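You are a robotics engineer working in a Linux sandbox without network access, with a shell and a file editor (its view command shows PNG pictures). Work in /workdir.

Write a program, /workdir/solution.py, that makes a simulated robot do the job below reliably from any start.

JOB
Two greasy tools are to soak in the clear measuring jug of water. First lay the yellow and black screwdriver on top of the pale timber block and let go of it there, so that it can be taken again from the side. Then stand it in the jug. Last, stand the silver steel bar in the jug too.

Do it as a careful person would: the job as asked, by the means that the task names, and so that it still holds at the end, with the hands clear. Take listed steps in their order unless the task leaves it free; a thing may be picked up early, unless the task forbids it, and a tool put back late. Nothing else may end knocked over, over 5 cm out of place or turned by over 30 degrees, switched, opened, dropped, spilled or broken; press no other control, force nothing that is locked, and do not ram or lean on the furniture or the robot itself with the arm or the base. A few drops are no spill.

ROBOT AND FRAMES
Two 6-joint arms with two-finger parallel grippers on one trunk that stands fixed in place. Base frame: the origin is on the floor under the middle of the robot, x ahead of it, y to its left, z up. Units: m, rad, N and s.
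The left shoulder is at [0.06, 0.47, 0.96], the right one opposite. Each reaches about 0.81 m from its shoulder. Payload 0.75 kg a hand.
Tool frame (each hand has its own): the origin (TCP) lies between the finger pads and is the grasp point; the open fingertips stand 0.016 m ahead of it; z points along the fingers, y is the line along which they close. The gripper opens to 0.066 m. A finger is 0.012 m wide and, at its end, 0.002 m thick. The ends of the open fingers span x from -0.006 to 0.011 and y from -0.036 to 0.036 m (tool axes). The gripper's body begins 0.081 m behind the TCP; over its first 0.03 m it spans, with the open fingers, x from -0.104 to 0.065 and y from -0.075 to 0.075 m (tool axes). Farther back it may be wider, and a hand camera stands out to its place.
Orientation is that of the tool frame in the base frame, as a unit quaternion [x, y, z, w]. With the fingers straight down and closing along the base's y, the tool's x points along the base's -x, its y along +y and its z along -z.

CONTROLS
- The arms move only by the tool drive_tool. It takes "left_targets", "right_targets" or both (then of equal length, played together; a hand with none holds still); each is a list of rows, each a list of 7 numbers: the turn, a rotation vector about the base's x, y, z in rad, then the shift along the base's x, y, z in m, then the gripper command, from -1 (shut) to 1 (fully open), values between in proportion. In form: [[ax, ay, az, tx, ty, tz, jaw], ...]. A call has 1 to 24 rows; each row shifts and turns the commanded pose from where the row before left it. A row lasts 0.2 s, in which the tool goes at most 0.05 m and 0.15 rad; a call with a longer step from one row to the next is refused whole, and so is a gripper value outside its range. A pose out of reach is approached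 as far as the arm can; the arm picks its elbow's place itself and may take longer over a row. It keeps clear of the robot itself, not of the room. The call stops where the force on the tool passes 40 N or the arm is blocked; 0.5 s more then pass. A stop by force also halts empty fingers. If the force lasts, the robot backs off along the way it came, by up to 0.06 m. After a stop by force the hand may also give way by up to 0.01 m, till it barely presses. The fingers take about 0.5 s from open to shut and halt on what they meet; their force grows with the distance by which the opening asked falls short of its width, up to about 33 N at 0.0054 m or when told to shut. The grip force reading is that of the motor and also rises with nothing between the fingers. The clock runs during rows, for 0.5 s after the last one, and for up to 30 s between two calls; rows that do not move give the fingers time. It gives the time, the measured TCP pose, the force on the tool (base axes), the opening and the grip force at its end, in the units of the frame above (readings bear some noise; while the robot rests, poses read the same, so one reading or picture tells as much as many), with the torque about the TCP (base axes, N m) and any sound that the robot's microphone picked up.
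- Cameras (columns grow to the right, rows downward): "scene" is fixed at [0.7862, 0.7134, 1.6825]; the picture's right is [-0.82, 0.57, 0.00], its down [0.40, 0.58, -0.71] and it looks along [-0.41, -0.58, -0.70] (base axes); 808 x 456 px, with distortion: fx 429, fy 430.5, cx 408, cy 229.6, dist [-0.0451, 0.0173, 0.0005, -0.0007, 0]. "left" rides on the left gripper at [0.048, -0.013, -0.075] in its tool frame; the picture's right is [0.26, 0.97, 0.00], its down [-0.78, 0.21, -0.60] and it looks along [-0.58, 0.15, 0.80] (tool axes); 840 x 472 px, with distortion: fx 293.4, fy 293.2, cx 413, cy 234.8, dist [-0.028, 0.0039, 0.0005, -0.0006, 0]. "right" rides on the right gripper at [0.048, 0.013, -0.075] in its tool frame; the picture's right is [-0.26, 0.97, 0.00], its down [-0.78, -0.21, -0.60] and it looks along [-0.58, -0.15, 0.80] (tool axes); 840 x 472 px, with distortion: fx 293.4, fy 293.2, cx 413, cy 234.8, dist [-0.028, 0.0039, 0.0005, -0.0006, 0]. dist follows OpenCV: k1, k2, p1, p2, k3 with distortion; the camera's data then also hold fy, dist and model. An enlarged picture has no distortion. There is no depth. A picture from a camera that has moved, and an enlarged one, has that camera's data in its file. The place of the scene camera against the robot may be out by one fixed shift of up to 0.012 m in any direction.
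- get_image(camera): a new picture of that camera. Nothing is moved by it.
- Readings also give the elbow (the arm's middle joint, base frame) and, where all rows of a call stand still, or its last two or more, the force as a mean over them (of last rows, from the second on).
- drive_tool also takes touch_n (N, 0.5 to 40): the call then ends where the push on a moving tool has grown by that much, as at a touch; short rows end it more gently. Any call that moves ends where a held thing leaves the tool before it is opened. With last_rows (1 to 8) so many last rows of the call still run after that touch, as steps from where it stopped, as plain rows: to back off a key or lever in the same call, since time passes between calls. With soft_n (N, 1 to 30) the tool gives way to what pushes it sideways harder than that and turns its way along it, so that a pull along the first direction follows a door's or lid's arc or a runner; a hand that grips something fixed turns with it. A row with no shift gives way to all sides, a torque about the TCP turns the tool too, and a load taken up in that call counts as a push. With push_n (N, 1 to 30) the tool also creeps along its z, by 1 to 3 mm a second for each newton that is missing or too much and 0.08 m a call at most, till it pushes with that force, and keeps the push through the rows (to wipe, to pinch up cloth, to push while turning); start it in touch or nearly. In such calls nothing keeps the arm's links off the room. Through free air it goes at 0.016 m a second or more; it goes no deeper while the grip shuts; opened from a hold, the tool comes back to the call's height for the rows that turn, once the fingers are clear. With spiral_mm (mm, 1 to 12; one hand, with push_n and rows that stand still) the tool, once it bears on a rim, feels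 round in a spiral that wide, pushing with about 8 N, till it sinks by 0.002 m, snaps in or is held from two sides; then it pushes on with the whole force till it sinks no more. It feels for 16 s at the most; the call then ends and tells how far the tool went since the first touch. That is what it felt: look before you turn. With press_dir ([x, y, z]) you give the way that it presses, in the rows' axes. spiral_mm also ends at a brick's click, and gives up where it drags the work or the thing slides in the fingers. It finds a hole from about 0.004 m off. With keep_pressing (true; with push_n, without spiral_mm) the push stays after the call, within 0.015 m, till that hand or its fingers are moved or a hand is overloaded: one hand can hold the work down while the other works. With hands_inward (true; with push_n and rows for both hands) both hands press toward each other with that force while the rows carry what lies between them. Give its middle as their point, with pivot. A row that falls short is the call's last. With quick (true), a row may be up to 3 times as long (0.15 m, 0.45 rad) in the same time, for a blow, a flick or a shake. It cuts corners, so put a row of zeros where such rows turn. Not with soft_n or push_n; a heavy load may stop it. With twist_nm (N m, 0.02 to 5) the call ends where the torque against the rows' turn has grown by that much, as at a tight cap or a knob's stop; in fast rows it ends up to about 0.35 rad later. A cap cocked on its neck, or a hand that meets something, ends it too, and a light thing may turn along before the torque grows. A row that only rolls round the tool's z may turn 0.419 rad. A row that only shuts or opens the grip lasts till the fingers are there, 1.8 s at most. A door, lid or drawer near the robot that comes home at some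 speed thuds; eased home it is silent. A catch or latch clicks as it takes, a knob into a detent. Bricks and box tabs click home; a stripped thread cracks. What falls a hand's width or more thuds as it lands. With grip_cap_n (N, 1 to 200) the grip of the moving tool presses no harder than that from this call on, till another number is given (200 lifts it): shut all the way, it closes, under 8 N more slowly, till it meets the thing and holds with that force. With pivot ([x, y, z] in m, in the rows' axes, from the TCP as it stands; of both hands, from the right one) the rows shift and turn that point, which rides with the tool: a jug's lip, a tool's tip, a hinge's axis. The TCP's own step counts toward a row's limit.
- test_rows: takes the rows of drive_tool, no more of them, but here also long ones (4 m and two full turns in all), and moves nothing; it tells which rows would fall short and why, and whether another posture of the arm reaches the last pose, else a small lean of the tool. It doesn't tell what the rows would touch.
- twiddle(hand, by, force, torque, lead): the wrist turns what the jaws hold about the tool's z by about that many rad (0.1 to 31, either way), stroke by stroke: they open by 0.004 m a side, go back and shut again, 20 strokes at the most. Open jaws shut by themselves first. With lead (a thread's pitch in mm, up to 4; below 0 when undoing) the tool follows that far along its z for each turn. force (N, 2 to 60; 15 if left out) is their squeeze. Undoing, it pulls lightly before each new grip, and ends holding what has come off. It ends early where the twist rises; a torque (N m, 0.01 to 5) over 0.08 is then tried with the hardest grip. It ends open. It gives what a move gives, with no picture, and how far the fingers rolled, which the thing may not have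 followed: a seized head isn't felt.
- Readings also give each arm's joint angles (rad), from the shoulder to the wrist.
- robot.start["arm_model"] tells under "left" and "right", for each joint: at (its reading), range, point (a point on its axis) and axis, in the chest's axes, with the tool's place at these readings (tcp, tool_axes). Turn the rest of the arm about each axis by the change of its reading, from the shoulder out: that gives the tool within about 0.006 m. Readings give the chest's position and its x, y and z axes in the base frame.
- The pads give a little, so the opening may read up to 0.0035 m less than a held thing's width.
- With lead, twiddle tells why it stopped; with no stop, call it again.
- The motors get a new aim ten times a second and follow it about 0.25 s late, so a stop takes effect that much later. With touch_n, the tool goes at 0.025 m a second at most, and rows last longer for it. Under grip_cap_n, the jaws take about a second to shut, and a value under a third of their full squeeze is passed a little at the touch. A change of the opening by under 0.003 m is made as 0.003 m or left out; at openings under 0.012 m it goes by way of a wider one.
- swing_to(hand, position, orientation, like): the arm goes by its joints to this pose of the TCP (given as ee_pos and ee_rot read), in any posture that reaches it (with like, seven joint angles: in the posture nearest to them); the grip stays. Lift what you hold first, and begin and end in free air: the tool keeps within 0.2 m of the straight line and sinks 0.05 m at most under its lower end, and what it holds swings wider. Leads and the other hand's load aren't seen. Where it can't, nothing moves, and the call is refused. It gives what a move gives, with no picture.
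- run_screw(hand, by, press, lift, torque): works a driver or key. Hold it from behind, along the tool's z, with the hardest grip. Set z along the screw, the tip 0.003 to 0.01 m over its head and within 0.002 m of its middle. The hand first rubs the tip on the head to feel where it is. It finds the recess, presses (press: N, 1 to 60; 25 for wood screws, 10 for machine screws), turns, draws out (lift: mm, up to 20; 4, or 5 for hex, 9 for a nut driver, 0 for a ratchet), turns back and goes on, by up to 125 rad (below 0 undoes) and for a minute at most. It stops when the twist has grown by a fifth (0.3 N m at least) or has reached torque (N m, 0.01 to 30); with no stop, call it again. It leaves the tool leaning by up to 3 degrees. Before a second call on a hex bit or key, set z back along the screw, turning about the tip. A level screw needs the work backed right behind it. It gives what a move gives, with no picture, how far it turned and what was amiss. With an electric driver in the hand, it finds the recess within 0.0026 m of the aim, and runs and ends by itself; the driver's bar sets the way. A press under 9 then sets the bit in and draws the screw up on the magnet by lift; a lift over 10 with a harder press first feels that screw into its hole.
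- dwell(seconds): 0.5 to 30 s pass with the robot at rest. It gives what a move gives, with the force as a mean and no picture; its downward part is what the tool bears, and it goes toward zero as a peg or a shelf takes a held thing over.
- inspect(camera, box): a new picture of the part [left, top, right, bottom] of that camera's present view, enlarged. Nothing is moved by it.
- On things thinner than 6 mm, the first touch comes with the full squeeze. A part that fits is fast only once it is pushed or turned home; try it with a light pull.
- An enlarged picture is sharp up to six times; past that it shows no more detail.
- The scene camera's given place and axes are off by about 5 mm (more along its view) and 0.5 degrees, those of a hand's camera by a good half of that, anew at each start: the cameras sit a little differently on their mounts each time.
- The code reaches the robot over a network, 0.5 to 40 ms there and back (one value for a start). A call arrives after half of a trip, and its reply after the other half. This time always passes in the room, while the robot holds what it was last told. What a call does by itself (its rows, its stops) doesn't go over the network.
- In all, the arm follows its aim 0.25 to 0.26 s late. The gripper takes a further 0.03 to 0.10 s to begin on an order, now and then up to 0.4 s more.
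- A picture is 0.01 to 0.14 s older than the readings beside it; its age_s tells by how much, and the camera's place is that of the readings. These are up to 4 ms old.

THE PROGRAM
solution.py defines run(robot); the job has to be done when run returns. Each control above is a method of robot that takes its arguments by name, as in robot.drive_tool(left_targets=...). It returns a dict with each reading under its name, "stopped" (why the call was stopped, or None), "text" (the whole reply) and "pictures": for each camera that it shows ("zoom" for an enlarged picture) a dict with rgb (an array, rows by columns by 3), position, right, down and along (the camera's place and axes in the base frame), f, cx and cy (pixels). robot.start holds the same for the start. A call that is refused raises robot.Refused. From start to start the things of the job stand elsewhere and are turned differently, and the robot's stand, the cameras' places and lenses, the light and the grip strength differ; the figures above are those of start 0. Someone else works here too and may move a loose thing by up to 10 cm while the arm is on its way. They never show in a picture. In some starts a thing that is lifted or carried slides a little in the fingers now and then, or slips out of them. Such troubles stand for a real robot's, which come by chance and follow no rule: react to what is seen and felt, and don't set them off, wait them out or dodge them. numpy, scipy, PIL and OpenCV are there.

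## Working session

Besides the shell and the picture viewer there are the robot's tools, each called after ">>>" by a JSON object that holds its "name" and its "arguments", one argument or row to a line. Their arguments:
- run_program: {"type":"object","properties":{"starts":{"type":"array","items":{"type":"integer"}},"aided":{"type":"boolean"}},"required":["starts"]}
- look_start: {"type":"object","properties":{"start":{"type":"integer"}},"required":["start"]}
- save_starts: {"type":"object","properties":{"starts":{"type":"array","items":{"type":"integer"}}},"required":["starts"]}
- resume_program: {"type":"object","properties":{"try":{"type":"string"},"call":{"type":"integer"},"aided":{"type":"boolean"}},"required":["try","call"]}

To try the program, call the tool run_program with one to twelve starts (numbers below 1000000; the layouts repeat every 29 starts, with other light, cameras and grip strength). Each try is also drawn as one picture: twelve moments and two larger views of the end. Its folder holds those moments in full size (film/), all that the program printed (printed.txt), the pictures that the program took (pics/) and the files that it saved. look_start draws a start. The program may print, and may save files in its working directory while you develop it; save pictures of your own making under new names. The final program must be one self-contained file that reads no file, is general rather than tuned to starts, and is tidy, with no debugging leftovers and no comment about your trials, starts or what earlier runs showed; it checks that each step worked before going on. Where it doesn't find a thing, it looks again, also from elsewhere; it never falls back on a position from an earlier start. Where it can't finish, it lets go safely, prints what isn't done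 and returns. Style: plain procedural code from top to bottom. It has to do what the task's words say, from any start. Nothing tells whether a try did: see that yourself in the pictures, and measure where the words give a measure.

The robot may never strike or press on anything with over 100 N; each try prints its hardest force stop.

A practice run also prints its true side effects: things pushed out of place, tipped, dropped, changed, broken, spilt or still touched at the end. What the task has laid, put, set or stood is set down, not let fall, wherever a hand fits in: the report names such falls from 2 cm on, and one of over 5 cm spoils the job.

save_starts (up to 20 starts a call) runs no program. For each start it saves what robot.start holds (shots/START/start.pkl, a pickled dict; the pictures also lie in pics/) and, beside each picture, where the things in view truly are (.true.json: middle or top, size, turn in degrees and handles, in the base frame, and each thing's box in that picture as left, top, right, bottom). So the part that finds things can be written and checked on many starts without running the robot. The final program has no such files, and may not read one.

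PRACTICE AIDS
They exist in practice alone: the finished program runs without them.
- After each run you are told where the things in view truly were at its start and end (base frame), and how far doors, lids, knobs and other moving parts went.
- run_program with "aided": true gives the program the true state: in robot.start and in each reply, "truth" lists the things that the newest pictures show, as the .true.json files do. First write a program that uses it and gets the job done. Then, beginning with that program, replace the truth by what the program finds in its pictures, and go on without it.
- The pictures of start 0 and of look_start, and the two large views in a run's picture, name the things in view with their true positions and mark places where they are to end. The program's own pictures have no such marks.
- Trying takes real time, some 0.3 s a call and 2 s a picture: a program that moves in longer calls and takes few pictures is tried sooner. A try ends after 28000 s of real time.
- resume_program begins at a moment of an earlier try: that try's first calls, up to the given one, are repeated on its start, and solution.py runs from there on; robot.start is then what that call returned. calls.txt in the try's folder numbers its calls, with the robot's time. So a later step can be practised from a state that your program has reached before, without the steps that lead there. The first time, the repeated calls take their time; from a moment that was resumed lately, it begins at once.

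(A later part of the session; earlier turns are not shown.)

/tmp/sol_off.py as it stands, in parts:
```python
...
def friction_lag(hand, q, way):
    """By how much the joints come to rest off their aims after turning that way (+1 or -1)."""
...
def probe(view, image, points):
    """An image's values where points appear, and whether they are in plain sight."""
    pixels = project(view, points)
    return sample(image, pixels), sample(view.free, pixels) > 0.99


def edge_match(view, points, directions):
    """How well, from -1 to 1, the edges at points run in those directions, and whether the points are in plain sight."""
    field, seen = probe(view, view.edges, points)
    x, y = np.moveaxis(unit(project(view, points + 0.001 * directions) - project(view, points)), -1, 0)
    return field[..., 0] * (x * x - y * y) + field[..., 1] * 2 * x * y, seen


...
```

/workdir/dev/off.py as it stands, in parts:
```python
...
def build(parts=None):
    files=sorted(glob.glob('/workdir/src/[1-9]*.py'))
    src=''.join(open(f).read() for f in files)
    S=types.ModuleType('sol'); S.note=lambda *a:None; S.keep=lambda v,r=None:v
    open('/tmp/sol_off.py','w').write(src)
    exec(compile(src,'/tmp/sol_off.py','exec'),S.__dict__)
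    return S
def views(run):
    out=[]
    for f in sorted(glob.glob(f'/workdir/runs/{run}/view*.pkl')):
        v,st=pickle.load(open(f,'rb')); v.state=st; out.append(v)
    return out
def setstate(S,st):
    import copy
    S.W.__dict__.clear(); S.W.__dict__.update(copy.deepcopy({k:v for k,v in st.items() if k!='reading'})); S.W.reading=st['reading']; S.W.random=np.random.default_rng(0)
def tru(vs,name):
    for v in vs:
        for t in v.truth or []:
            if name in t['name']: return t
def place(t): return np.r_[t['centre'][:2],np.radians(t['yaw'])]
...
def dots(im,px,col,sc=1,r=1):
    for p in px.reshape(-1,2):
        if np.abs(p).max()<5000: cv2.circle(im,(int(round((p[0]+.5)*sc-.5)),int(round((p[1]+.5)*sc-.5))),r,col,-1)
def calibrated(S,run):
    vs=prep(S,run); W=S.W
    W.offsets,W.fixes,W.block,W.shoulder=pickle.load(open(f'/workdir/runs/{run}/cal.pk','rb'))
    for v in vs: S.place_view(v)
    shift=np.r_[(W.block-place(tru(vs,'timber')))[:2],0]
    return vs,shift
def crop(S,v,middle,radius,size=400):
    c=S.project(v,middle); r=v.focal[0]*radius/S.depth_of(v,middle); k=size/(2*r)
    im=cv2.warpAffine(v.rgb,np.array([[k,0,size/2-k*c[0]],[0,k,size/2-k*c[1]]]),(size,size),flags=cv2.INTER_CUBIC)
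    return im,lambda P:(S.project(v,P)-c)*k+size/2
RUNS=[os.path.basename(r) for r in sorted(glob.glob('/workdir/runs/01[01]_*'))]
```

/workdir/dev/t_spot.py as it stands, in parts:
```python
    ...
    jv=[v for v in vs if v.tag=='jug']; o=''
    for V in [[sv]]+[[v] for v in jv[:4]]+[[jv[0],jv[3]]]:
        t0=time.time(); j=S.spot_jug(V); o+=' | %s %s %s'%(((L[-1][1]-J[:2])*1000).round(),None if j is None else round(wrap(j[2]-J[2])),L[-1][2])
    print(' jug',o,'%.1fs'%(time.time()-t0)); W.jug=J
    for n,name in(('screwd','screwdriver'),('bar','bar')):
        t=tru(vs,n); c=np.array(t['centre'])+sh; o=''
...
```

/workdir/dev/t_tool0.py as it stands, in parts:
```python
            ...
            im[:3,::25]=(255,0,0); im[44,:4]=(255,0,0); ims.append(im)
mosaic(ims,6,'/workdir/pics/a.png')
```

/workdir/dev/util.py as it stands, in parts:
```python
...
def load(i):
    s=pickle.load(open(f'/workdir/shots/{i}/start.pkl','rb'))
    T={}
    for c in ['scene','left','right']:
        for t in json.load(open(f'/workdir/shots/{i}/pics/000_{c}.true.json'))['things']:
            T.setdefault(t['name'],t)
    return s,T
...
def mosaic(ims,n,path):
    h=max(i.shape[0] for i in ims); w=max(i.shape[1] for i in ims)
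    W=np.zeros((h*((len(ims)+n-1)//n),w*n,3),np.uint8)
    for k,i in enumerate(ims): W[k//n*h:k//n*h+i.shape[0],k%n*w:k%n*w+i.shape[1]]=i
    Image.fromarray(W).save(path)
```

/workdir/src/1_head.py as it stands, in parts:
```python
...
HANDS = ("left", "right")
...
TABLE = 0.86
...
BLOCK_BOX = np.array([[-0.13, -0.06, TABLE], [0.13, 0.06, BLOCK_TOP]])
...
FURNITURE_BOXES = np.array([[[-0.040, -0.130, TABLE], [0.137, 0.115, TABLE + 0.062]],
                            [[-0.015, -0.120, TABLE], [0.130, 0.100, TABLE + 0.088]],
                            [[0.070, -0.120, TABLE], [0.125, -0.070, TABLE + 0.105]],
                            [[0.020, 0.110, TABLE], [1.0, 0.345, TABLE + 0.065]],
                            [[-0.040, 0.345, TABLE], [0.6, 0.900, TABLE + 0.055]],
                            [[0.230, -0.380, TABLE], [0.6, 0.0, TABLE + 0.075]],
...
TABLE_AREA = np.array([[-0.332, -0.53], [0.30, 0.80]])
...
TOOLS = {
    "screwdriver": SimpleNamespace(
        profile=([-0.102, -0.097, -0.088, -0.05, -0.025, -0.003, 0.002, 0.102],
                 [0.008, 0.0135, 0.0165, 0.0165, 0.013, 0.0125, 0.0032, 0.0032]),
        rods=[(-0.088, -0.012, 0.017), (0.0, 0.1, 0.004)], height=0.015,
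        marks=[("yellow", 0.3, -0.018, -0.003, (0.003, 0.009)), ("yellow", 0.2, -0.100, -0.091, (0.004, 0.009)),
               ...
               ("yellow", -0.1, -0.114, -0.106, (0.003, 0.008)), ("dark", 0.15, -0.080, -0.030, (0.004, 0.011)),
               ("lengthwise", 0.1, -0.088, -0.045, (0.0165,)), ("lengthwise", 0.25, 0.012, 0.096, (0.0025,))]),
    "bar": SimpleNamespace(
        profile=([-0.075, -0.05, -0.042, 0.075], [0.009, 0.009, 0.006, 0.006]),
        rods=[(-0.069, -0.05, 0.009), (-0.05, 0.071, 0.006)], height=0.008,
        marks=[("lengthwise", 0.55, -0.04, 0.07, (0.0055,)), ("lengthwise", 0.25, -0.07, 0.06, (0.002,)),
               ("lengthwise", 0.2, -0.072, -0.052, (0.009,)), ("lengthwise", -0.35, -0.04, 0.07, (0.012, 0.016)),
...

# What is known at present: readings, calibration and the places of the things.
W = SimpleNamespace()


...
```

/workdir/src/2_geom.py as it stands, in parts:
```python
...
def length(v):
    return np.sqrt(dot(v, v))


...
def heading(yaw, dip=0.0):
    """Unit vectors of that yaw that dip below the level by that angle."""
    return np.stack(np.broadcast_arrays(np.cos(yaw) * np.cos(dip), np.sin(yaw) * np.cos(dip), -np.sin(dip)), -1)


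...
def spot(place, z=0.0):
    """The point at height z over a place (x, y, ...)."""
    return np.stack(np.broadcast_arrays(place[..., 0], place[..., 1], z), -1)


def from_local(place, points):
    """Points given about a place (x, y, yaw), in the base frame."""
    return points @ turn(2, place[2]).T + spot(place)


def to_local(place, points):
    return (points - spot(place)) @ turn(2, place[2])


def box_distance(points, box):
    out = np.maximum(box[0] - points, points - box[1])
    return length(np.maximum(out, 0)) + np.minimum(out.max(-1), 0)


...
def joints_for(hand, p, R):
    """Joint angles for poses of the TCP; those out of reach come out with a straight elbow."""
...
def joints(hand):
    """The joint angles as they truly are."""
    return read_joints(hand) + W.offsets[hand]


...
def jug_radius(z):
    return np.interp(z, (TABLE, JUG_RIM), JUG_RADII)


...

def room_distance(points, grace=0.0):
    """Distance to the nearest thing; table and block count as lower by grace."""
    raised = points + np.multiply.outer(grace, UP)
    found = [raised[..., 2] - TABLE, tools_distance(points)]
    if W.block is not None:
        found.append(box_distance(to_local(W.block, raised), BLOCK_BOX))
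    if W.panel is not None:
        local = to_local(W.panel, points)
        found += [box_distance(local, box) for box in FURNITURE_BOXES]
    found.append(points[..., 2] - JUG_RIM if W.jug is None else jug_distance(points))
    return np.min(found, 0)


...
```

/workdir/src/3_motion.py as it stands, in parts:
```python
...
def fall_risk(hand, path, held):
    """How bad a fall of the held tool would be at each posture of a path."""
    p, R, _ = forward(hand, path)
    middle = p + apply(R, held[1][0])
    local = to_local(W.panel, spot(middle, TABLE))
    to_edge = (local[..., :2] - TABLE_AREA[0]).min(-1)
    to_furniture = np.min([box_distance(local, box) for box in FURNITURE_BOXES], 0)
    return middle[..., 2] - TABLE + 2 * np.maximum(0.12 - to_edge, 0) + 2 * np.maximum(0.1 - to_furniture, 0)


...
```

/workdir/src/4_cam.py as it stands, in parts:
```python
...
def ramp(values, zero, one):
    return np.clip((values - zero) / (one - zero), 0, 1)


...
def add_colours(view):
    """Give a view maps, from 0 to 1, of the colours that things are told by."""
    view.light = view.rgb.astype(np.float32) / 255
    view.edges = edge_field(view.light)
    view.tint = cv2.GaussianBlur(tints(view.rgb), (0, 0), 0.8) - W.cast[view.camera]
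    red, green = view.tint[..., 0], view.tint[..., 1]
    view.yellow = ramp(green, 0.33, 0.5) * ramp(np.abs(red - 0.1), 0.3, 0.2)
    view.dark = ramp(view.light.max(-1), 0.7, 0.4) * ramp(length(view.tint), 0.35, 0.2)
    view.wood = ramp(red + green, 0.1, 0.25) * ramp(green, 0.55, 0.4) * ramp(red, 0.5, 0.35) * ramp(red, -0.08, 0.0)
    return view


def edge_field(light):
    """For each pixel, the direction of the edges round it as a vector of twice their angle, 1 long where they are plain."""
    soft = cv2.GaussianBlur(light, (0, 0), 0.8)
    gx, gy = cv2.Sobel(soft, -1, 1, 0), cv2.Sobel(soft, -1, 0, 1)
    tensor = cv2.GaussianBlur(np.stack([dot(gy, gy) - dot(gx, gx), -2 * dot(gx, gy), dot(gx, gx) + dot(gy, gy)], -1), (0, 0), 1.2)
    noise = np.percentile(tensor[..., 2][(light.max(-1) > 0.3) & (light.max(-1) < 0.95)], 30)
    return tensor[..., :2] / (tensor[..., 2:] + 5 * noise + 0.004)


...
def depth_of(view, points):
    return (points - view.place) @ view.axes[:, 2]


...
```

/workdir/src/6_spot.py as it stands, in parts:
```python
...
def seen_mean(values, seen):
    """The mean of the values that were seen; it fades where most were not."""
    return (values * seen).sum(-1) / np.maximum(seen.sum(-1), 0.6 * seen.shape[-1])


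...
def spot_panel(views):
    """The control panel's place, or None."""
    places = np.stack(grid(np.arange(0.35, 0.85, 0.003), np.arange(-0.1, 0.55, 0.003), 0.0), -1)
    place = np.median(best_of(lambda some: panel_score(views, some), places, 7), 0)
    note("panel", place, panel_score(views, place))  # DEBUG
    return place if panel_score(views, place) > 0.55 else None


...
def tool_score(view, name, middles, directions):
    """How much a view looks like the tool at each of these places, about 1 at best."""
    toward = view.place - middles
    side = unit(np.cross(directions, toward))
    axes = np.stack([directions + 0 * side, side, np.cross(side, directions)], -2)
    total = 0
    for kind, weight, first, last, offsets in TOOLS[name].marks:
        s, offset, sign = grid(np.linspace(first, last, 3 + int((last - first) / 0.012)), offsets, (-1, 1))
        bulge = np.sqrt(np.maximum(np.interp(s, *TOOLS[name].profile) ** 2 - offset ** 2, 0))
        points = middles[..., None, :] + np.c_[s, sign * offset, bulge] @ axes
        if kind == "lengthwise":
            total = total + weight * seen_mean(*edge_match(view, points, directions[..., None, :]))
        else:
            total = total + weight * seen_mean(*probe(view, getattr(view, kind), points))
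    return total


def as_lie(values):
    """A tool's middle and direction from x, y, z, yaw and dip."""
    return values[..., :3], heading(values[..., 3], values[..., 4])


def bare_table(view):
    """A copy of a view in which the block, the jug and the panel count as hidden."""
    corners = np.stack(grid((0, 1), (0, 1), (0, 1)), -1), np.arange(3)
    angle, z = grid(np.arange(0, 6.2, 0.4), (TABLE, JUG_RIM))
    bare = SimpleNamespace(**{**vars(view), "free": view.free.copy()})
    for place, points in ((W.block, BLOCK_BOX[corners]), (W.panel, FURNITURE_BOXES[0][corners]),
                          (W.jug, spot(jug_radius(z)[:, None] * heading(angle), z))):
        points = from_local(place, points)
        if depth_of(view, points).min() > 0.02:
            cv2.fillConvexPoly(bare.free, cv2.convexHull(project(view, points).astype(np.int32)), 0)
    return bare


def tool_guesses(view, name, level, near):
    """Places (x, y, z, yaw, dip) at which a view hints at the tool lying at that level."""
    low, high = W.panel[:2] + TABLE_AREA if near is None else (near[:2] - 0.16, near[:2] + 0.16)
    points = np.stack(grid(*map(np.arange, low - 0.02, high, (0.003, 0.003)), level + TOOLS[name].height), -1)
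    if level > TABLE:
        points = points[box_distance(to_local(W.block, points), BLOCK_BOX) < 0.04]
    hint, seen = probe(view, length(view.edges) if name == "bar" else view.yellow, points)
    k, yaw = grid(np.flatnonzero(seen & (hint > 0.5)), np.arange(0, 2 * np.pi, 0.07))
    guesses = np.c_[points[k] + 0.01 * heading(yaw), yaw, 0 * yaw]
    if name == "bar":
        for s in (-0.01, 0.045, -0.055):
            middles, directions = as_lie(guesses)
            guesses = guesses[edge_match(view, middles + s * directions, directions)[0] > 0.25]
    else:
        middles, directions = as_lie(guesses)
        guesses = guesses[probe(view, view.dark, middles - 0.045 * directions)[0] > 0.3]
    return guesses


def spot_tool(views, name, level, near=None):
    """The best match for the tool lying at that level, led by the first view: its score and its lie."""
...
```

```bash
cd /workdir && python3 - <<'E'
s=open('src/1_head.py').read()
a=s.index('        marks=[("lengthwise", 0.55'); b=s.index("}\n\n# What is")
s=s[:a]+'''        marks=[("lengthwise", 0.35, -0.04, 0.06, (0.002, 0.0055)), ("lengthwise", 0.1, -0.07, -0.052, (0.009,)),
               ("lengthwise", -0.1, -0.04, 0.07, (0.011, 0.015)), ("busy", 0.35, -0.04, 0.06, (0.002, 0.0055)),
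               ("busy", 0.25, -0.075, -0.052, (0.004, 0.009)), ("busy", 0.25, 0.066, 0.075, (0.001, 0.004)),
               ("busy", -0.35, -0.035, 0.075, (0.0105, 0.015)), ("busy", -0.25, -0.088, -0.079, (0.002, 0.007)),
               ("busy", -0.25, 0.079, 0.088, (0.001, 0.004))]),
'''+s[b:]
open('src/1_head.py','w').write(s)
s=open('src/4_cam.py').read()
s=s.replace("view.edges = edge_field(view.light)","view.edges, view.busy = edge_maps(view.light)")
s=s.replace('''def edge_field(light):
    """For each pixel, the direction of the edges round it as a vector of twice their angle, 1 long where they are plain."""''','''def edge_maps(light):
    """The direction of edges, as vectors of twice their angle and up to 1 long, and their strength from 0 to 1."""''')
s=s.replace('''    noise = np.percentile(tensor[..., 2][(light.max(-1) > 0.3) & (light.max(-1) < 0.95)], 30)
    return tensor[..., :2] / (tensor[..., 2:] + 5 * noise + 0.004)''','''    faint = 0.004 + 5 * np.percentile(tensor[..., 2][(light.max(-1) > 0.3) & (light.max(-1) < 0.95)], 30)
    return tensor[..., :2] / (tensor[..., 2:] + faint), ramp(np.log1p(tensor[..., 2] / faint), 0.2, 4.5)''')
open('src/4_cam.py','w').write(s)
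s=open('src/6_spot.py').read()
s=s.replace('''        points = points[box_distance(to_local(W.block, points), BLOCK_BOX) < 0.04]
''','''        points = points[box_distance(to_local(W.block, points), BLOCK_BOX) < 0.04]
    else:
        points = points[(furniture_distance(points) > -0.01) & (np.min([length(points - W.shoulder[h]) for h in HANDS], 0) < 0.68)]
''')
s=s.replace('length(view.edges) if name == "bar"','view.busy if name == "bar"').replace("(hint > 0.5)","(hint > 0.4)")
s=s.replace('''    guesses = np.c_[points[k] + 0.01 * heading(yaw), yaw, 0 * yaw]
    if name == "bar":
        for s in (-0.01, 0.045, -0.055):
            middles, directions = as_lie(guesses)
            guesses = guesses[edge_match(view, middles + s * directions, directions)[0] > 0.25]
    else:
        middles, directions = as_lie(guesses)
        guesses = guesses[probe(view, view.dark, middles - 0.045 * directions)[0] > 0.3]
    return guesses
''','''    guesses = np.c_[points[k] + 0.01 * heading(yaw), yaw, 0 * yaw]
    for s, count in ((-0.04, 100000), (0.05, 30000), (-0.06, 12000), (0.015, 8000)):
        middles, directions = as_lie(guesses)
        hint = probe(view, view.dark if s < 0 and name != "bar" else view.busy, middles + s * directions)[0]
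        guesses = guesses[np.argsort(-hint - edge_match(view, middles + s * directions, directions)[0])[:count]]
    return guesses
''') if 0 else s
open('src/6_spot.py','w').write(s)
s=open('src/2_geom.py').read()
s=s.replace('''def room_distance(''','''def furniture_distance(points):
    return np.min([box_distance(points - spot(W.panel), box) for box in FURNITURE_BOXES], 0)


def room_distance(''').replace('''        local = to_local(W.panel, points)
        found += [box_distance(local, box) for box in FURNITURE_BOXES]
''','''        found.append(furniture_distance(points))
''')
open('src/2_geom.py','w').write(s)
s=open('src/3_motion.py').read()
s=s.replace('''    local = to_local(W.panel, spot(middle, TABLE))
    to_edge = (local[..., :2] - TABLE_AREA[0]).min(-1)
    to_furniture = np.min([box_distance(local, box) for box in FURNITURE_BOXES], 0)
''','''    to_edge = (middle[..., :2] - W.panel[:2] - TABLE_AREA[0]).min(-1)
    to_furniture = furniture_distance(spot(middle, TABLE))
''')
open('src/3_motion.py','w').write(s)
s=open('dev/t_spot.py').read()
s=s.replace("for V in [[sv]]+[[v] for v in jv[:4]]+[[jv[0],jv[3]]]:","for V in []:").replace("print(' jug',o,'%.1fs'%(time.time()-t0)); ","").replace("(('screwd','screwdriver'),('bar','bar'))","(('bar','bar'),)")
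open('dev/t_bar.py','w').write(s)
E
cd dev; python3 t_bar.py | grep bar
```

```text
  bar  | 0.90(0.90) [ -10. -697.] 107 4.0s | 1.02(0.71) [-1.  0.] -2 0.7s | 1.11(0.76) [1. 1.] 0 0.5s | 0.94(0.94) [ 512. -986.] -176 3.0s
  bar  | 0.90(0.90) [22. 59.] 6 7.5s | 0.98(0.71) [-2. -2.] 0 0.4s | 1.03(0.54) [-2. -2.] 1 0.4s | 0.83(0.73) [ 5. -2.] 0 2.4s
  bar  | 0.87(0.87) [  4. 624.] 158 7.3s | 1.04(0.59) [-3. -1.] -1 0.4s | 1.06(0.74) [-4.  0.] 0 0.6s | 1.00(0.89) [-5. -2.] -1 1.7s
  bar  | 0.88(0.88) [ 154. -824.] 41 7.2s | 0.99(0.56) [-5. -4.] -3 0.3s | 1.15(0.67) [-2. -2.] 0 0.5s | 0.95(0.79) [-1.  4.] 0 14.6s
  bar  | 0.87(0.87) [197. 175.] 28 4.6s | 0.99(0.75) [-0. -2.] 0 0.3s | 1.16(0.00) [-1.  1.] 0 0.3s | 0.83(0.80) [-8.  1.] 0 11.0s
  bar  | 0.82(0.82) [-80.  -3.] 169 4.1s | 0.86(0.74) [ 0. -1.] -1 0.3s | 1.11(0.66) [-2.  1.] 0 0.4s | 0.82(0.81) [ 0. -2.] 1 0.8s
  bar  | 0.98(0.98) [ 338. -581.] -38 6.5s | 0.94(0.82) [-0.  1.] 0 0.2s | 1.12(0.70) [-3. -0.] 0 0.4s | 0.86(0.76) [-1.  5.] 0 16.7s
  bar  | 0.83(0.83) [-162.  586.] -80 2.8s | 0.83(0.00) [8. 3.] -2 0.3s | 1.07(0.69) [-5.  1.] 0 0.4s | 0.90(0.76) [-3.  1.] -1 7.7s
```

```bash
cd /workdir && python3 - <<'E'
s=open('src/6_spot.py').read()
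s=s.replace('''    hint, seen = probe(view, view.busy''','''    points = points[depth_of(view, points) / view.focal[0] < TOOLS[name].coarsest]
    hint, seen = probe(view, view.busy''')
open('src/6_spot.py','w').write(s)
s=open('src/1_head.py').read()
s=s.replace("height=0.015,","height=0.015, coarsest=0.003,").replace("height=0.008,","height=0.008, coarsest=0.0014,")
open('src/1_head.py','w').write(s)
E
cd dev; rm -f ../pics/a.png; cat > t_false.py <<'E'
from off import *
S=build(); W=S.W; F=[]; Tr=[]
name=sys.argv[1]
for run in RUNS:
    vs,sh=calibrated(S,run); t=tru(vs,'jug'); J=place(t)+sh; J[:2]-=.0155*S.heading(J[2])[:2]; W.jug=J
    W.panel=S.spot_panel([v for v in vs if v.tag=='parked'][:1]); c=np.array(tru(vs,name)['centre'])+sh
    for v in vs:
        W.matches=[]; S.spot_tool([v],name,S.TABLE)
        g=[x for m,x in W.matches if S.length(m[:3]-c)<.015]
        if g: Tr.append(round(float(max(g)),2))
        f=[(x,m) for m,x in W.matches if S.length(m[:3]-c)>.1]
        if f:
            x,m=max(f,key=lambda a:a[0]); im,pr=crop(S,v,m[:3],.13,250); dots(im,pr(m[:3]+np.array([-.075,.075])[:,None]*S.heading(m[3])),(255,0,0),1,2)
            cv2.putText(im,'%.2f %s %d'%(x,run[9:],v.number),(2,14),0,.5,(255,0,0)); F.append((x,im))
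F.sort(key=lambda a:-a[0]); mosaic([f[1] for f in F[:18]],6,'/workdir/pics/a.png'); print(sorted(Tr))
E
time python3 t_false.py bar
```

```text
[0.48, 0.62, 0.63, 0.65, 0.66, 0.67, 0.7, 0.72, 0.72, 0.73, 0.74, 0.75, 0.76, 0.79, 0.79, 0.8, 0.82, 0.82, 0.83, 0.83, 0.83, 0.83, 0.84, 0.85, 0.86, 0.86, 0.87, 0.88, 0.88, 0.89, 0.9, 0.9, 0.9, 0.92, 0.93, 0.93, 0.94, 0.94, 0.95, 0.96, 0.98, 0.98, 0.99, 0.99, 0.99, 1.0, 1.02, 1.03, 1.03, 1.03, 1.03, 1.04, 1.06, 1.06, 1.07, 1.11, 1.11, 1.12, 1.15, 1.16]
real	2m20.954s
user	2m24.086s
sys	0m1.680s
```

View /workdir/pics/a.png

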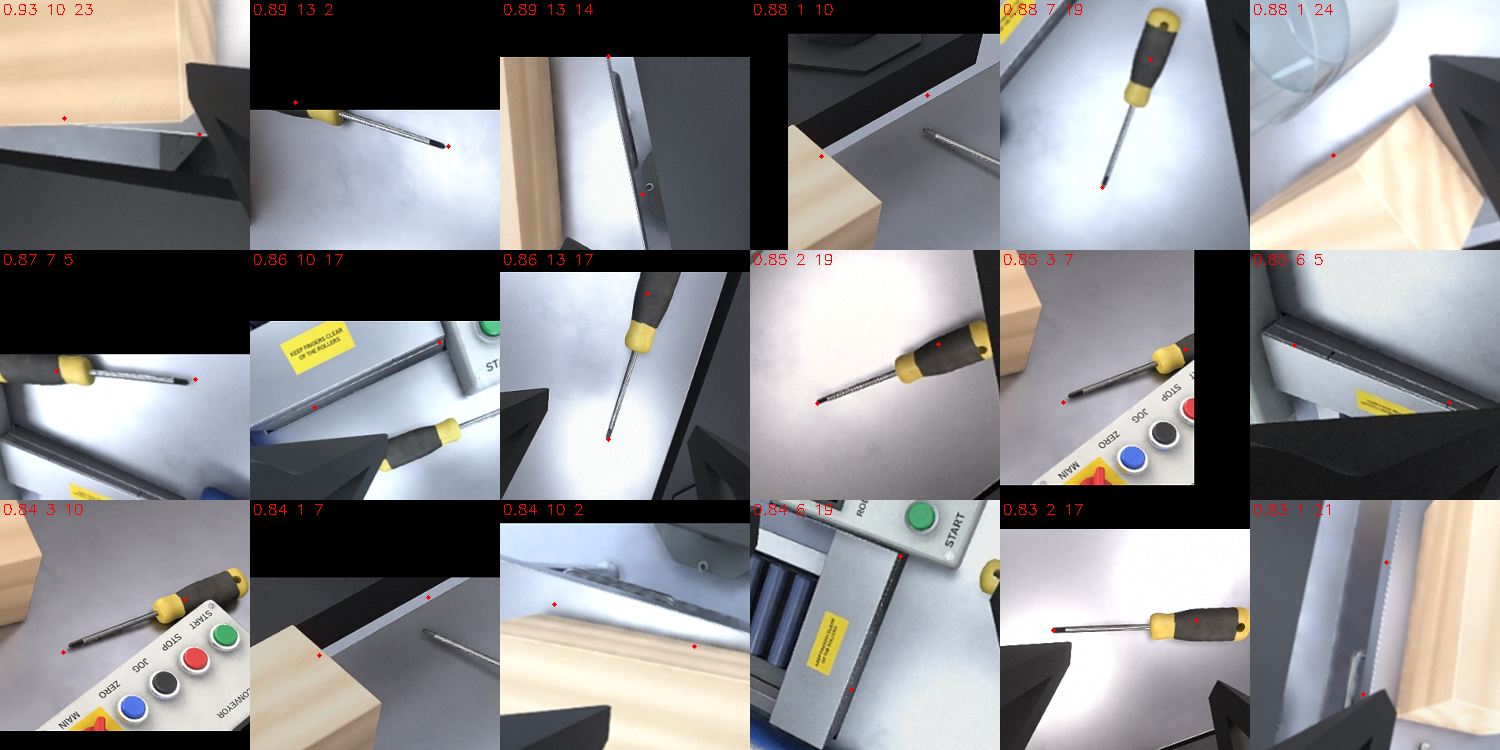

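```bash
cd /workdir && python3 - <<'E'
s=open('src/6_spot.py').read()
s=s.replace('''            total = total + weight * seen_mean(*edge_match(view, points, directions[..., None, :]))
        else:
            total = total + weight * seen_mean(*probe(view, getattr(view, kind), points))
''','''            values, seen = edge_match(view, points, directions[..., None, :])
        else:
            values, seen = probe(view, getattr(view, kind), points)
        total = total + weight * np.where(seen, values, 0.45).mean(-1)
''')
s=s.replace('''def bare_table(view):
    """A copy of a view in which the block, the jug and the panel count as hidden."""''','''def bare_table(view):
    """A copy of a view in which the block, the jug and the furniture count as hidden."""''')
s=s.replace('''    for place, points in ((W.block, BLOCK_BOX[corners]), (W.panel, FURNITURE_BOXES[0][corners]),
                          (W.jug, spot(jug_radius(z)[:, None] * heading(angle), z))):
        points = from_local(place, points)
''','''    things = [from_local(W.block, BLOCK_BOX[corners]), spot(W.jug, z) + jug_radius(z)[:, None] * heading(angle)]
    for points in things + [from_local(W.panel, box[corners]) for box in FURNITURE_BOXES[[0, 3]]]:
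''')
s=s.replace("(furniture_distance(points) > -0.01)","(furniture_distance(points) > 0)").replace("low - 0.02, high","low, high")
open('src/6_spot.py','w').write(s)
s=open('src/1_head.py').read()
s=s.replace('("busy", -0.25, -0.088','("busy", -0.35, -0.088').replace('("busy", -0.25, 0.079, 0.088, (0.001, 0.004))','("busy", -0.35, 0.079, 0.088, (0.001, 0.004)), ("yellow", -0.5, -0.07, 0.07, (0.002,))')
open('src/1_head.py','w').write(s)
E
cd dev; rm -f ../pics/a.png; (sed 's/a.png/b.png/; s/tru(vs,name)/tru(vs,"screwd")/; s/:18/:6/' t_false.py > t_false2.py; python3 t_false2.py screwdriver) & cd /workdir/dev; python3 t_false.py bar; wait
```

```text
[0.22, 0.35, 0.36, 0.36, 0.38, 0.42, 0.42, 0.5, 0.52, 0.52, 0.52, 0.53, 0.54, 0.57, 0.58, 0.58, 0.6, 0.61, 0.61, 0.62, 0.62, 0.63, 0.63, 0.66, 0.66, 0.67, 0.67, 0.68, 0.68, 0.69, 0.71, 0.71, 0.72, 0.76, 0.77, 0.78, 0.78, 0.79, 0.8, 0.8, 0.81, 0.81, 0.81, 0.81, 0.81, 0.82, 0.82, 0.82, 0.83, 0.83, 0.84, 0.84, 0.84, 0.84, 0.84, 0.85, 0.85, 0.85, 0.85, 0.86, 0.86, 0.86, 0.86, 0.87, 0.87, 0.87, 0.87, 0.88, 0.88, 0.88, 0.88, 0.89, 0.89, 0.89, 0.89, 0.89, 0.89, 0.89, 0.89, 0.9, 0.9, 0.9, 0.9, 0.9, 0.9, 0.91, 0.91, 0.91, 0.91, 0.92, 0.92, 0.92, 0.92, 0.93, 0.93, 0.93, 0.93, 0.93, 0.93, 0.94, 0.94, 0.94, 0.97, 0.99]
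[0.36, 0.41, 0.44, 0.48, 0.53, 0.56, 0.6, 0.6, 0.6, 0.63, 0.66, 0.68, 0.7, 0.71, 0.74, 0.75, 0.76, 0.77, 0.78, 0.78, 0.79, 0.82, 0.84, 0.84, 0.85, 0.85, 0.85, 0.86, 0.87, 0.87, 0.89, 0.89, 0.9, 0.9, 0.91, 0.91, 0.92, 0.93, 0.93, 0.94, 0.94, 0.94, 0.95, 0.96, 0.97, 0.97, 0.97, 0.97, 0.98, 0.99, 1.0, 1.01, 1.06, 1.08, 1.11, 1.16]
```

View /workdir/pics/a.png

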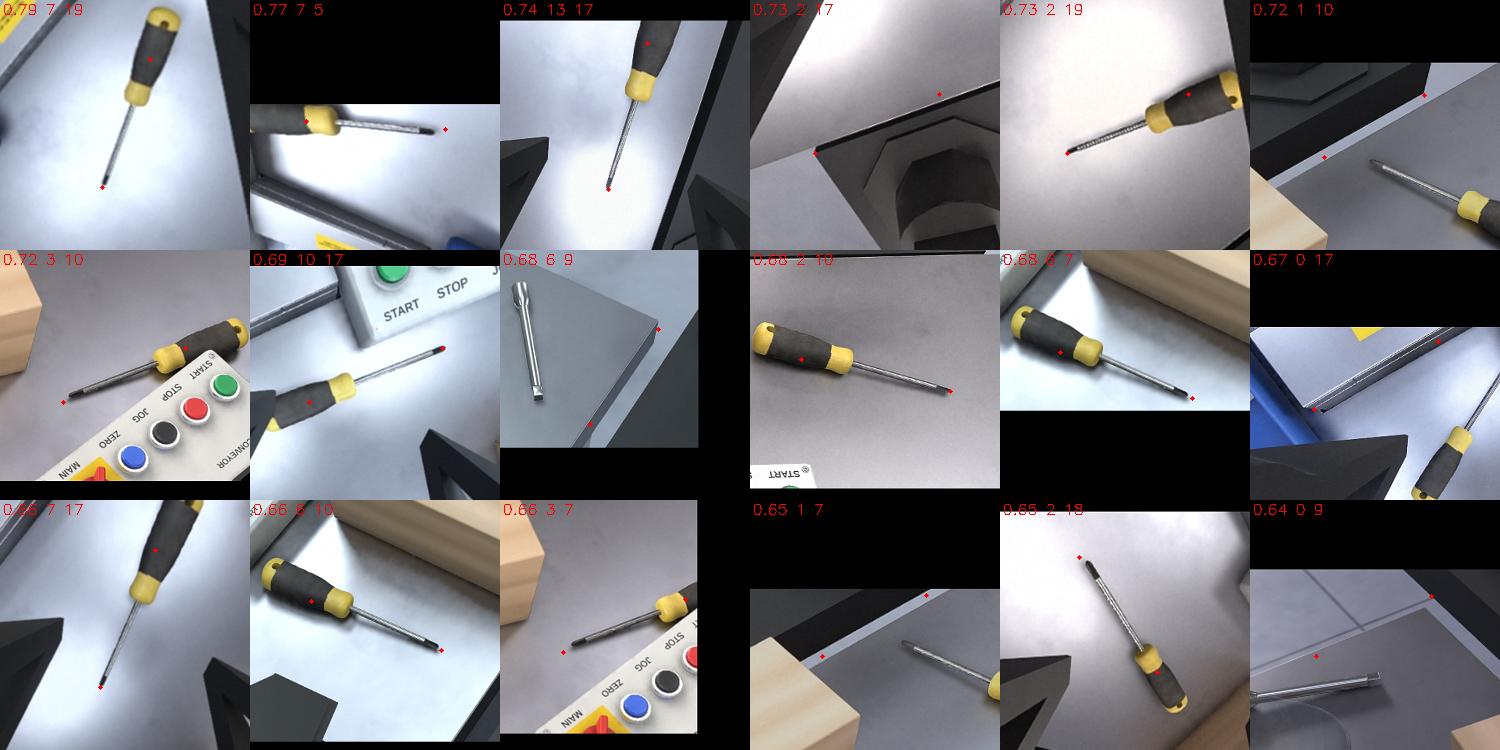

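View /workdir/pics/b.png

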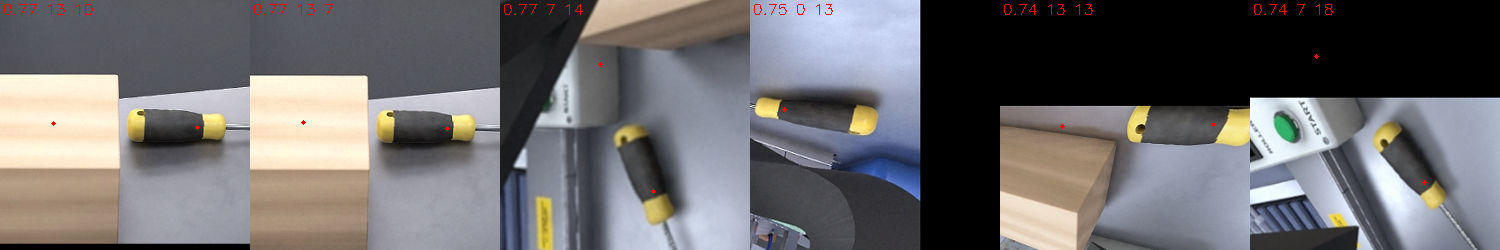

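```bash
cd /workdir && python3 - <<'E'
s=open('src/6_spot.py').read()
s=s.replace("low, high, (0.003","low + 0.015, high, (0.003")
open('src/6_spot.py','w').write(s)
s=open('src/1_head.py').read()
s=s.replace('("lengthwise", 0.25, 0.012, 0.096, (0.0025,))]','("lengthwise", 0.25, 0.012, 0.096, (0.0025,)),\n               ("lengthwise", -0.15, -0.14, -0.112, (0.0025,))]')
open('src/1_head.py','w').write(s)
E
grep -h travel runs/010_start[03]/notes.txt | cut -c1-190; head -c 1500 runs/010_start0/calls.txt; python3 - <<'E'
import pickle
s=pickle.load(open('/workdir/shots/0/start.pkl','rb')); print(s['left_joint angles'],s['right_joint angles'])
E
```

```text
   3.6 travel left miss 8.8 [ 0.25  -0.514  1.738 -0.     1.646  0.   ] [  0.      4.059   0.      0.      5.72    0.     20.155   0.    -19.237  -9.504   0.     18.557]
   5.2 travel right miss 3.9 [-0.25  -0.514  1.738  0.     1.646 -0.   ] [-4.888 -5.768  0.     0.    -0.14  -8.556  0.     0.    -3.56   5.815  0.     0.   ]
  10.4 travel left miss 8.7 [-0.764  0.044  1.09  -0.006  1.921  0.761] [  9.355   4.059 -16.207   0.      5.72    0.     20.155  -1.117 -19.237 -11.318  15.261   9.797]
  14.1 travel left miss 5.9 [-0.209 -0.867  2.228 -0.469  1.142  2.42 ] [  9.355   5.225 -16.207   0.375  30.      0.     15.64   -1.117 -25.697 -11.318  15.261   3.152]
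  20.2 travel left miss 3.1 [-1.252 -0.995  2.406  0.347  1.019 -0.844] [ -5.362 -18.077 -16.207   0.375  15.031  -1.979  15.64   -1.117 -10.219   1.043  15.261   3.152]
  25.6 travel left miss 7.0 [-1.117 -0.745  2.118  0.238  1.017 -2.428] [ -5.362 -18.077  -9.22   23.939  15.031 -26.773 -15.817  -8.305 -10.219   1.043  24.603   3.152]
  28.0 travel left miss 5.0 [-0.801 -0.243  1.721  0.026  0.704 -2.824] [ -5.362 -18.077  -7.107  30.     24.094 -30.    -12.334 -13.007 -10.219   1.043  24.603   3.152]
  32.8 travel left miss 3.0 [-1.139 -0.45   2.094  0.508  0.633 -1.681] [ -8.665 -16.981  -7.107  30.      8.672 -30.    -12.334 -13.007  -0.75   19.082  24.603 -14.637]
  38.2 travel left miss 3.2 [ 0.066  0.128  1.499 -0.197  1.34  -2.284] [ -8.665 -16.981  -8.781  21.31    8.672 -16.692  -5.478 -10.564  -0.75   19.082  19.916 -14.637]
  40.4 travel left miss 3.9 [ 0.624  0.248  1.426 -0.773  1.614 -2.079] [ -8.665 -16.981  -8.291  20.159   8.672 -16.692  -0.874 -11.439  -0.75   19.082  11.461 -12.969]
  43.6 travel left miss 6.2 [-0.167  0.254  1.017 -0.508  1.522 -1.499] [ -2.708 -16.981  -2.372  20.159  -0.002 -16.692  -0.874  -9.802  -0.75   19.531  11.461 -14.833]
  46.7 travel left miss 6.5 [ 0.25  -0.514  1.738 -0.     1.646  0.   ] [ -2.708  -5.844  -2.372  20.159  -0.002 -16.692  12.818  -9.802  -9.584  -3.268   4.685   7.709]
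  52.8 travel right miss 3.1 [ 1.226  0.479  0.63  -0.041  1.598  0.784] [ -4.888  -5.768   3.115 -11.545  -6.964  -8.556   4.26   -4.763  -3.56    5.815   0.      5.19 ]
  56.0 travel right miss 0.9 [ 1.27  -0.152  1.825 -0.231  0.525  2.377] [ -4.888   0.613   3.115 -25.372  17.165  -8.556   9.044  -4.763 -16.195   5.815   0.     23.429]
  62.1 travel right miss 3.9 [ 1.065  0.059  1.442  0.043  1.032 -0.773] [ -0.842   0.613   5.064 -25.372  17.165  -6.345   9.044  -6.054 -16.195  10.32   -3.553  23.429]
  65.3 travel right miss 1.6 [ 1.007  0.293  0.993  0.074  1.249 -2.218] [ -0.743   0.613 -17.241 -25.372  17.165  -4.879   9.044   5.367 -16.195  12.402  15.304  23.429]
  67.7 travel right miss 4.5 [ 0.658  0.205  1.197  0.07   1.133 -1.866] [ -3.75    2.201 -17.241  -1.556  14.201  -4.879   9.044   5.367 -12.704  12.402  15.304  -3.353]
  70.5 travel right miss 2.5 [ 0.316  0.414  1.2    0.749  1.247 -1.645] [ -2.341   2.201 -17.241  -1.556  14.201  -4.879   9.044  -4.658  -0.538  11.517   5.765  -0.879]
  74.5 travel right miss 4.4 [ 0.736  0.136  1.507 -0.247  1.406 -1.913] [ -2.341   3.324 -17.241   8.078  14.201 -10.347   0.449  -4.658 -11.05   11.517  10.923  -0.879]
  76.7 travel right miss 2.2 [ 0.071 -0.082  1.68   0.413  1.397 -2.3  ] [ -2.5     1.111 -17.241   8.078  15.857  -5.353   0.449  -4.658 -13.889   8.344  10.923  -0.879]
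  81.4 travel right miss 2.8 [-0.25  -0.514  1.738  0.     1.646 -0.   ] [ -4.142  -7.175 -17.241   0.148  15.857  -5.353   0.449  -4.658  -5.969   8.344  -1.309  -4.684]
   1.6 travel left miss 2.8 [ 0.25  -0.514  1.738 -0.     1.646  0.   ] [ 0.    -5.567  0.     0.    -2.903  0.     2.298  0.     0.696  3.933  0.     5.265]
   5.8 travel right miss 6.4 [-0.25  -0.514  1.738  0.     1.646 -0.   ] [-26.511   1.242   0.      0.      7.524 -21.451   0.      0.    -14.592  24.814   0.      0.   ]
  10.6 travel left miss 3.8 [-1.012  0.163  0.969  0.193  1.821  1.01 ] [ 1.532 -5.567  5.228  0.    -2.903  0.     2.298 -7.968  0.696 -4.252 -0.114  3.564]
  13.8 travel left miss 2.8 [-0.233  0.072  1.358 -0.597  1.574  2.377] [  1.532   4.646   5.228  -1.69    6.349   0.     -1.22   -7.968 -11.813  -4.252  -0.114  -3.582]
  20.0 travel left miss 1.6 [-1.125 -0.717  2.302  0.214  0.795 -0.653] [ -6.245  -3.992   5.228  -1.69   -0.325 -10.997  -1.22   -7.968  -4.574  11.     -0.114  -3.582]
  23.8 travel left miss 0.8 [-1.099 -0.498  1.973  0.172  0.897 -2.337] [ -6.245  -3.992  -2.056  10.243  -0.325 -17.096  -8.487  -2.78   -4.574  11.     11.168  -3.582]
  26.8 travel left miss 4.0 [-0.871  0.249  1.126  0.018  0.807 -2.814] [ -6.245  -3.992 -19.397   4.394  22.517  -8.634  -2.512   3.469  -4.574  11.     11.168  -3.582]
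  29.9 travel left miss 7.5 [-0.284  0.324  1.375 -1.12   0.93  -2.791] [ -6.245  -3.992 -19.397  16.245  22.517  -8.634   0.548   4.945 -22.739  11.     17.657 -16.194]
  32.5 travel left miss 2.2 [-0.31   0.395  1.108 -0.106  1.399 -2.722] [ -2.78   -3.992 -22.921  16.245  22.517  -8.634   0.548   5.789 -22.739   8.774  23.85   -8.637]
  35.3 travel left miss 8.9 [-0.86   0.213  1.361  0.576  1.349 -2.646] [ -3.326   1.087 -22.921  16.245  14.652  -8.634   0.548   5.789 -11.864   5.549  23.85   -3.97 ]
  37.7 travel left miss 9.1 [-0.541  0.029  1.316  0.038  1.187 -2.509] [ -3.326   3.676 -12.232  11.495  16.167  -8.634  -2.959   5.789 -11.864   5.549  23.85   -5.512]
  42.5 travel left miss 5.0 [ 0.25  -0.514  1.738 -0.     1.646  0.   ] [ -3.326   2.087 -12.232  -4.975  16.167  -8.634   4.414   5.789 -12.798   5.549   8.225   6.1  ]
  47.5 travel right miss 11.0 [1.005 0.302 0.86  0.161 1.572 1.042] [-26.511   1.242  10.264   0.     -7.739 -21.451   1.285 -19.663 -14.592   8.103   0.      3.935]
  50.7 travel right miss 5.5 [ 1.215 -0.358  2.019 -0.272  0.544  2.427] [-26.511  -7.427  10.264 -30.     13.728 -21.451  15.077 -19.663 -11.336   8.103   0.     30.   ]
  57.4 travel right miss 11.3 [ 0.971 -0.149  1.681  0.05   1.001 -0.785] [-15.79   -7.427  -6.798 -30.     13.728 -19.542  15.077 -14.328 -11.336  24.074  19.744  30.   ]
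  60.6 travel right miss 4.6 [ 0.903  0.047  1.335  0.088  1.155 -2.246] [ -4.909  -7.427 -29.239 -30.     13.728  -3.744  15.077  -1.042 -11.336  11.446  30.     30.   ]
  63.6 travel right miss 2.6 [ 0.422  0.05   1.404  0.078  1.081 -1.881] [ -5.514   6.566 -29.239 -30.     30.     -3.744  15.077  -1.042 -30.     10.519  30.      5.826]
  66.6 travel right miss 7.4 [ 0.05   0.275  1.41   0.773  1.222 -1.727] [-10.427   6.566 -29.239 -30.     30.     -3.744  15.077  -2.723 -20.951   4.576  30.      2.331]
  71.0 travel right miss 2.5 [ 0.966 -0.048  1.738 -0.251  1.368 -1.874] [-10.427   6.443 -29.239  -4.959  30.     -5.352   2.577  -2.723 -24.039   4.576  30.      2.331]
  73.3 travel right miss 2.6 [ 0.282 -0.479  2.043  0.337  1.295 -1.946] [-16.742  11.518 -29.239  -4.959  30.     -7.025   2.577  -2.723 -30.      4.882  30.      2.331]
  80.5 travel right miss 3.3 [-0.25  -0.514  1.738  0.     1.646 -0.   ] [-30.      6.883 -30.     17.681  30.     -7.025   2.577  -2.723 -30.      4.882  21.35  -24.634]
1 3.6 s drive_tool
2 5.2 s drive_tool
3 5.2 s get_image
4 5.2 s get_image
5 5.2 s get_image
6 5.3 s inspect
7 5.3 s inspect
8 5.3 s inspect
9 5.4 s inspect
10 10.4 s drive_tool
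11 10.4 s get_image
12 14.1 s drive_tool
13 14.2 s get_image
14 19.5 s drive_tool
15 20.2 s drive_tool
16 20.2 s get_image
17 25.6 s drive_tool
18 25.6 s get_image
19 28.0 s drive_tool
20 28.0 s get_image
21 32.8 s drive_tool
22 32.8 s get_image
23 38.2 s drive_tool
24 38.2 s get_image
25 40.4 s drive_tool
26 40.4 s get_image
27 43.6 s drive_tool
28 43.6 s get_image
29 46.7 s drive_tool
30 52.1 s drive_tool
31 52.8 s drive_tool
32 52.8 s get_image
33 56.0 s drive_tool
34 56.0 s get_image
35 61.4 s drive_tool
36 62.1 s drive_tool
37 62.1 s get_image
38 65.3 s drive_tool
39 65.3 s get_image
40 67.7 s drive_tool
41 67.7 s get_image
42 70.5 s drive_tool
43 70.5 s get_image
44 74.5 s drive_tool
45 74.5 s get_image
46 76.7 s drive_tool
47 76.7 s get_image
48 81.4 s drive_tool
[0.862, 0.155, 0.0, 0.911, -0.002, 2.084, 0.86] [0.0, -0.335, 0.0, 1.583, 0.0, 1.901, 0.002]
```

```bash
cd /workdir/dev && cat > t_lag.py <<'E'
from off import *
from scipy.optimize import least_squares
from scipy.spatial.transform import Rotation as Ro
S=build(); W=S.W; A=[]
for run in RUNS:
    vs=views(run); setstate(S,vs[0].state)
    for h in S.HANDS:
        D=[(v.state['aim'][h],v.joints[h],v.state['way'][h]) for v in vs if v.camera==h and v.tag!='start']
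        def res(x): return np.array([q-S.joints_for(h,a[0]+x[:3],a[1]@Ro.from_rotvec(x[3:]).as_matrix())-S.friction_lag(h,q,w) for a,q,w in D])
        r=least_squares(lambda x:res(x).ravel(),np.zeros(6)); print(run,h,(r.x*1000).round(1),(np.sqrt((res(0*r.x)**2).mean(0))*1000).round(0),(np.sqrt((res(r.x)**2).mean(0))*1000).round(0),np.array(vs[0].state['reading'][h+'_ee_pos']))
E
python3 t_lag.py
```

```text
010_start0 left [-2.8  1.7  6.  14.5 -7.9  0.3] [16. 15. 16. 25. 21. 23.] [2. 7. 7. 7. 3. 3.] [0.298 0.192 1.192]
010_start0 right [ -1.2  -1.    3.2   1.8 -14.4   0.4] [ 7.  7. 14. 16. 14. 13.] [1. 3. 4. 4. 4. 3.] [ 0.301 -0.47   1.158]
010_start1 left [ -0.7   3.5   5.5  13.3 -13.1  -2.4] [15. 11. 16. 22. 24. 25.] [4. 3. 4. 5. 4. 6.] [0.295 0.196 1.192]
010_start1 right [-0.9 -1.2  2.9  2.2 -9.7 -3. ] [ 6.  6.  9. 14. 12. 11.] [3. 5. 5. 6. 3. 5.] [ 0.301 -0.47   1.159]
010_start10 left [-1.2  2.7  6.3 14.6 -9.5  0.7] [15. 10. 21. 26. 23. 25.] [3. 3. 5. 5. 4. 3.] [0.257 0.135 1.192]
010_start10 right [-0.3 -0.6  2.8 -0.1 -9.7  0.4] [ 5.  4. 10. 13. 15. 11.] [3. 3. 5. 4. 2. 3.] [ 0.3   -0.47   1.158]
010_start13 left [ -0.1   0.4   3.4  -1.3 -13.8  -1.7] [ 9.  6. 18. 14. 22. 14.] [3. 3. 4. 4. 3. 3.] [0.3   0.47  1.189]
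010_start13 right [ -1.   -1.7   6.7 -19.  -10.5  -1.3] [21. 14. 36. 27. 38. 27.] [4. 3. 4. 4. 5. 4.] [ 0.253 -0.142  1.192]
010_start2 left [-1.8  2.9  7.2 15.9 -7.7  1.1] [19. 12. 24. 26. 27. 25.] [3. 7. 3. 5. 4. 4.] [0.259 0.132 1.192]
010_start2 right [ -0.4   1.    3.   -3.2 -13.7  -2.3] [ 7.  7. 20. 20. 16. 18.] [2. 5. 7. 4. 3. 3.] [ 0.3   -0.47   1.158]
010_start3 left [ -0.    1.    1.7  -2.2 -14.   -2. ] [ 6.  9. 19. 11. 19. 11.] [3. 3. 6. 5. 4. 3.] [0.3   0.469 1.189]
010_start3 right [ -2.4  -2.7   6.8 -17.9 -10.4   2.3] [16. 12. 26. 27. 38. 24.] [2. 5. 3. 4. 3. 2.] [ 0.266 -0.118  1.191]
010_start6 left [ -2.6  -0.1   3.5   1.4 -10.    1. ] [13.  6. 13. 20. 16. 19.] [ 2.  6. 10.  8.  4.  4.] [0.301 0.47  1.188]
010_start6 right [ -1.6  -3.5   7.2 -12.1  -8.7  -1.4] [24.  9. 18. 24. 29. 29.] [4. 5. 9. 6. 3. 5.] [ 0.253 -0.142  1.192]
010_start7 left [ -1.3   4.    7.9  15.1 -10.3  -2.7] [20. 13. 22. 23. 30. 24.] [5. 2. 4. 4. 5. 4.] [0.264 0.121 1.192]
010_start7 right [ -1.    0.3   3.3  -0.9 -11.6   1.1] [ 6.  5. 14. 13. 17. 11.] [1. 3. 5. 3. 3. 3.] [ 0.3   -0.47   1.158]
```

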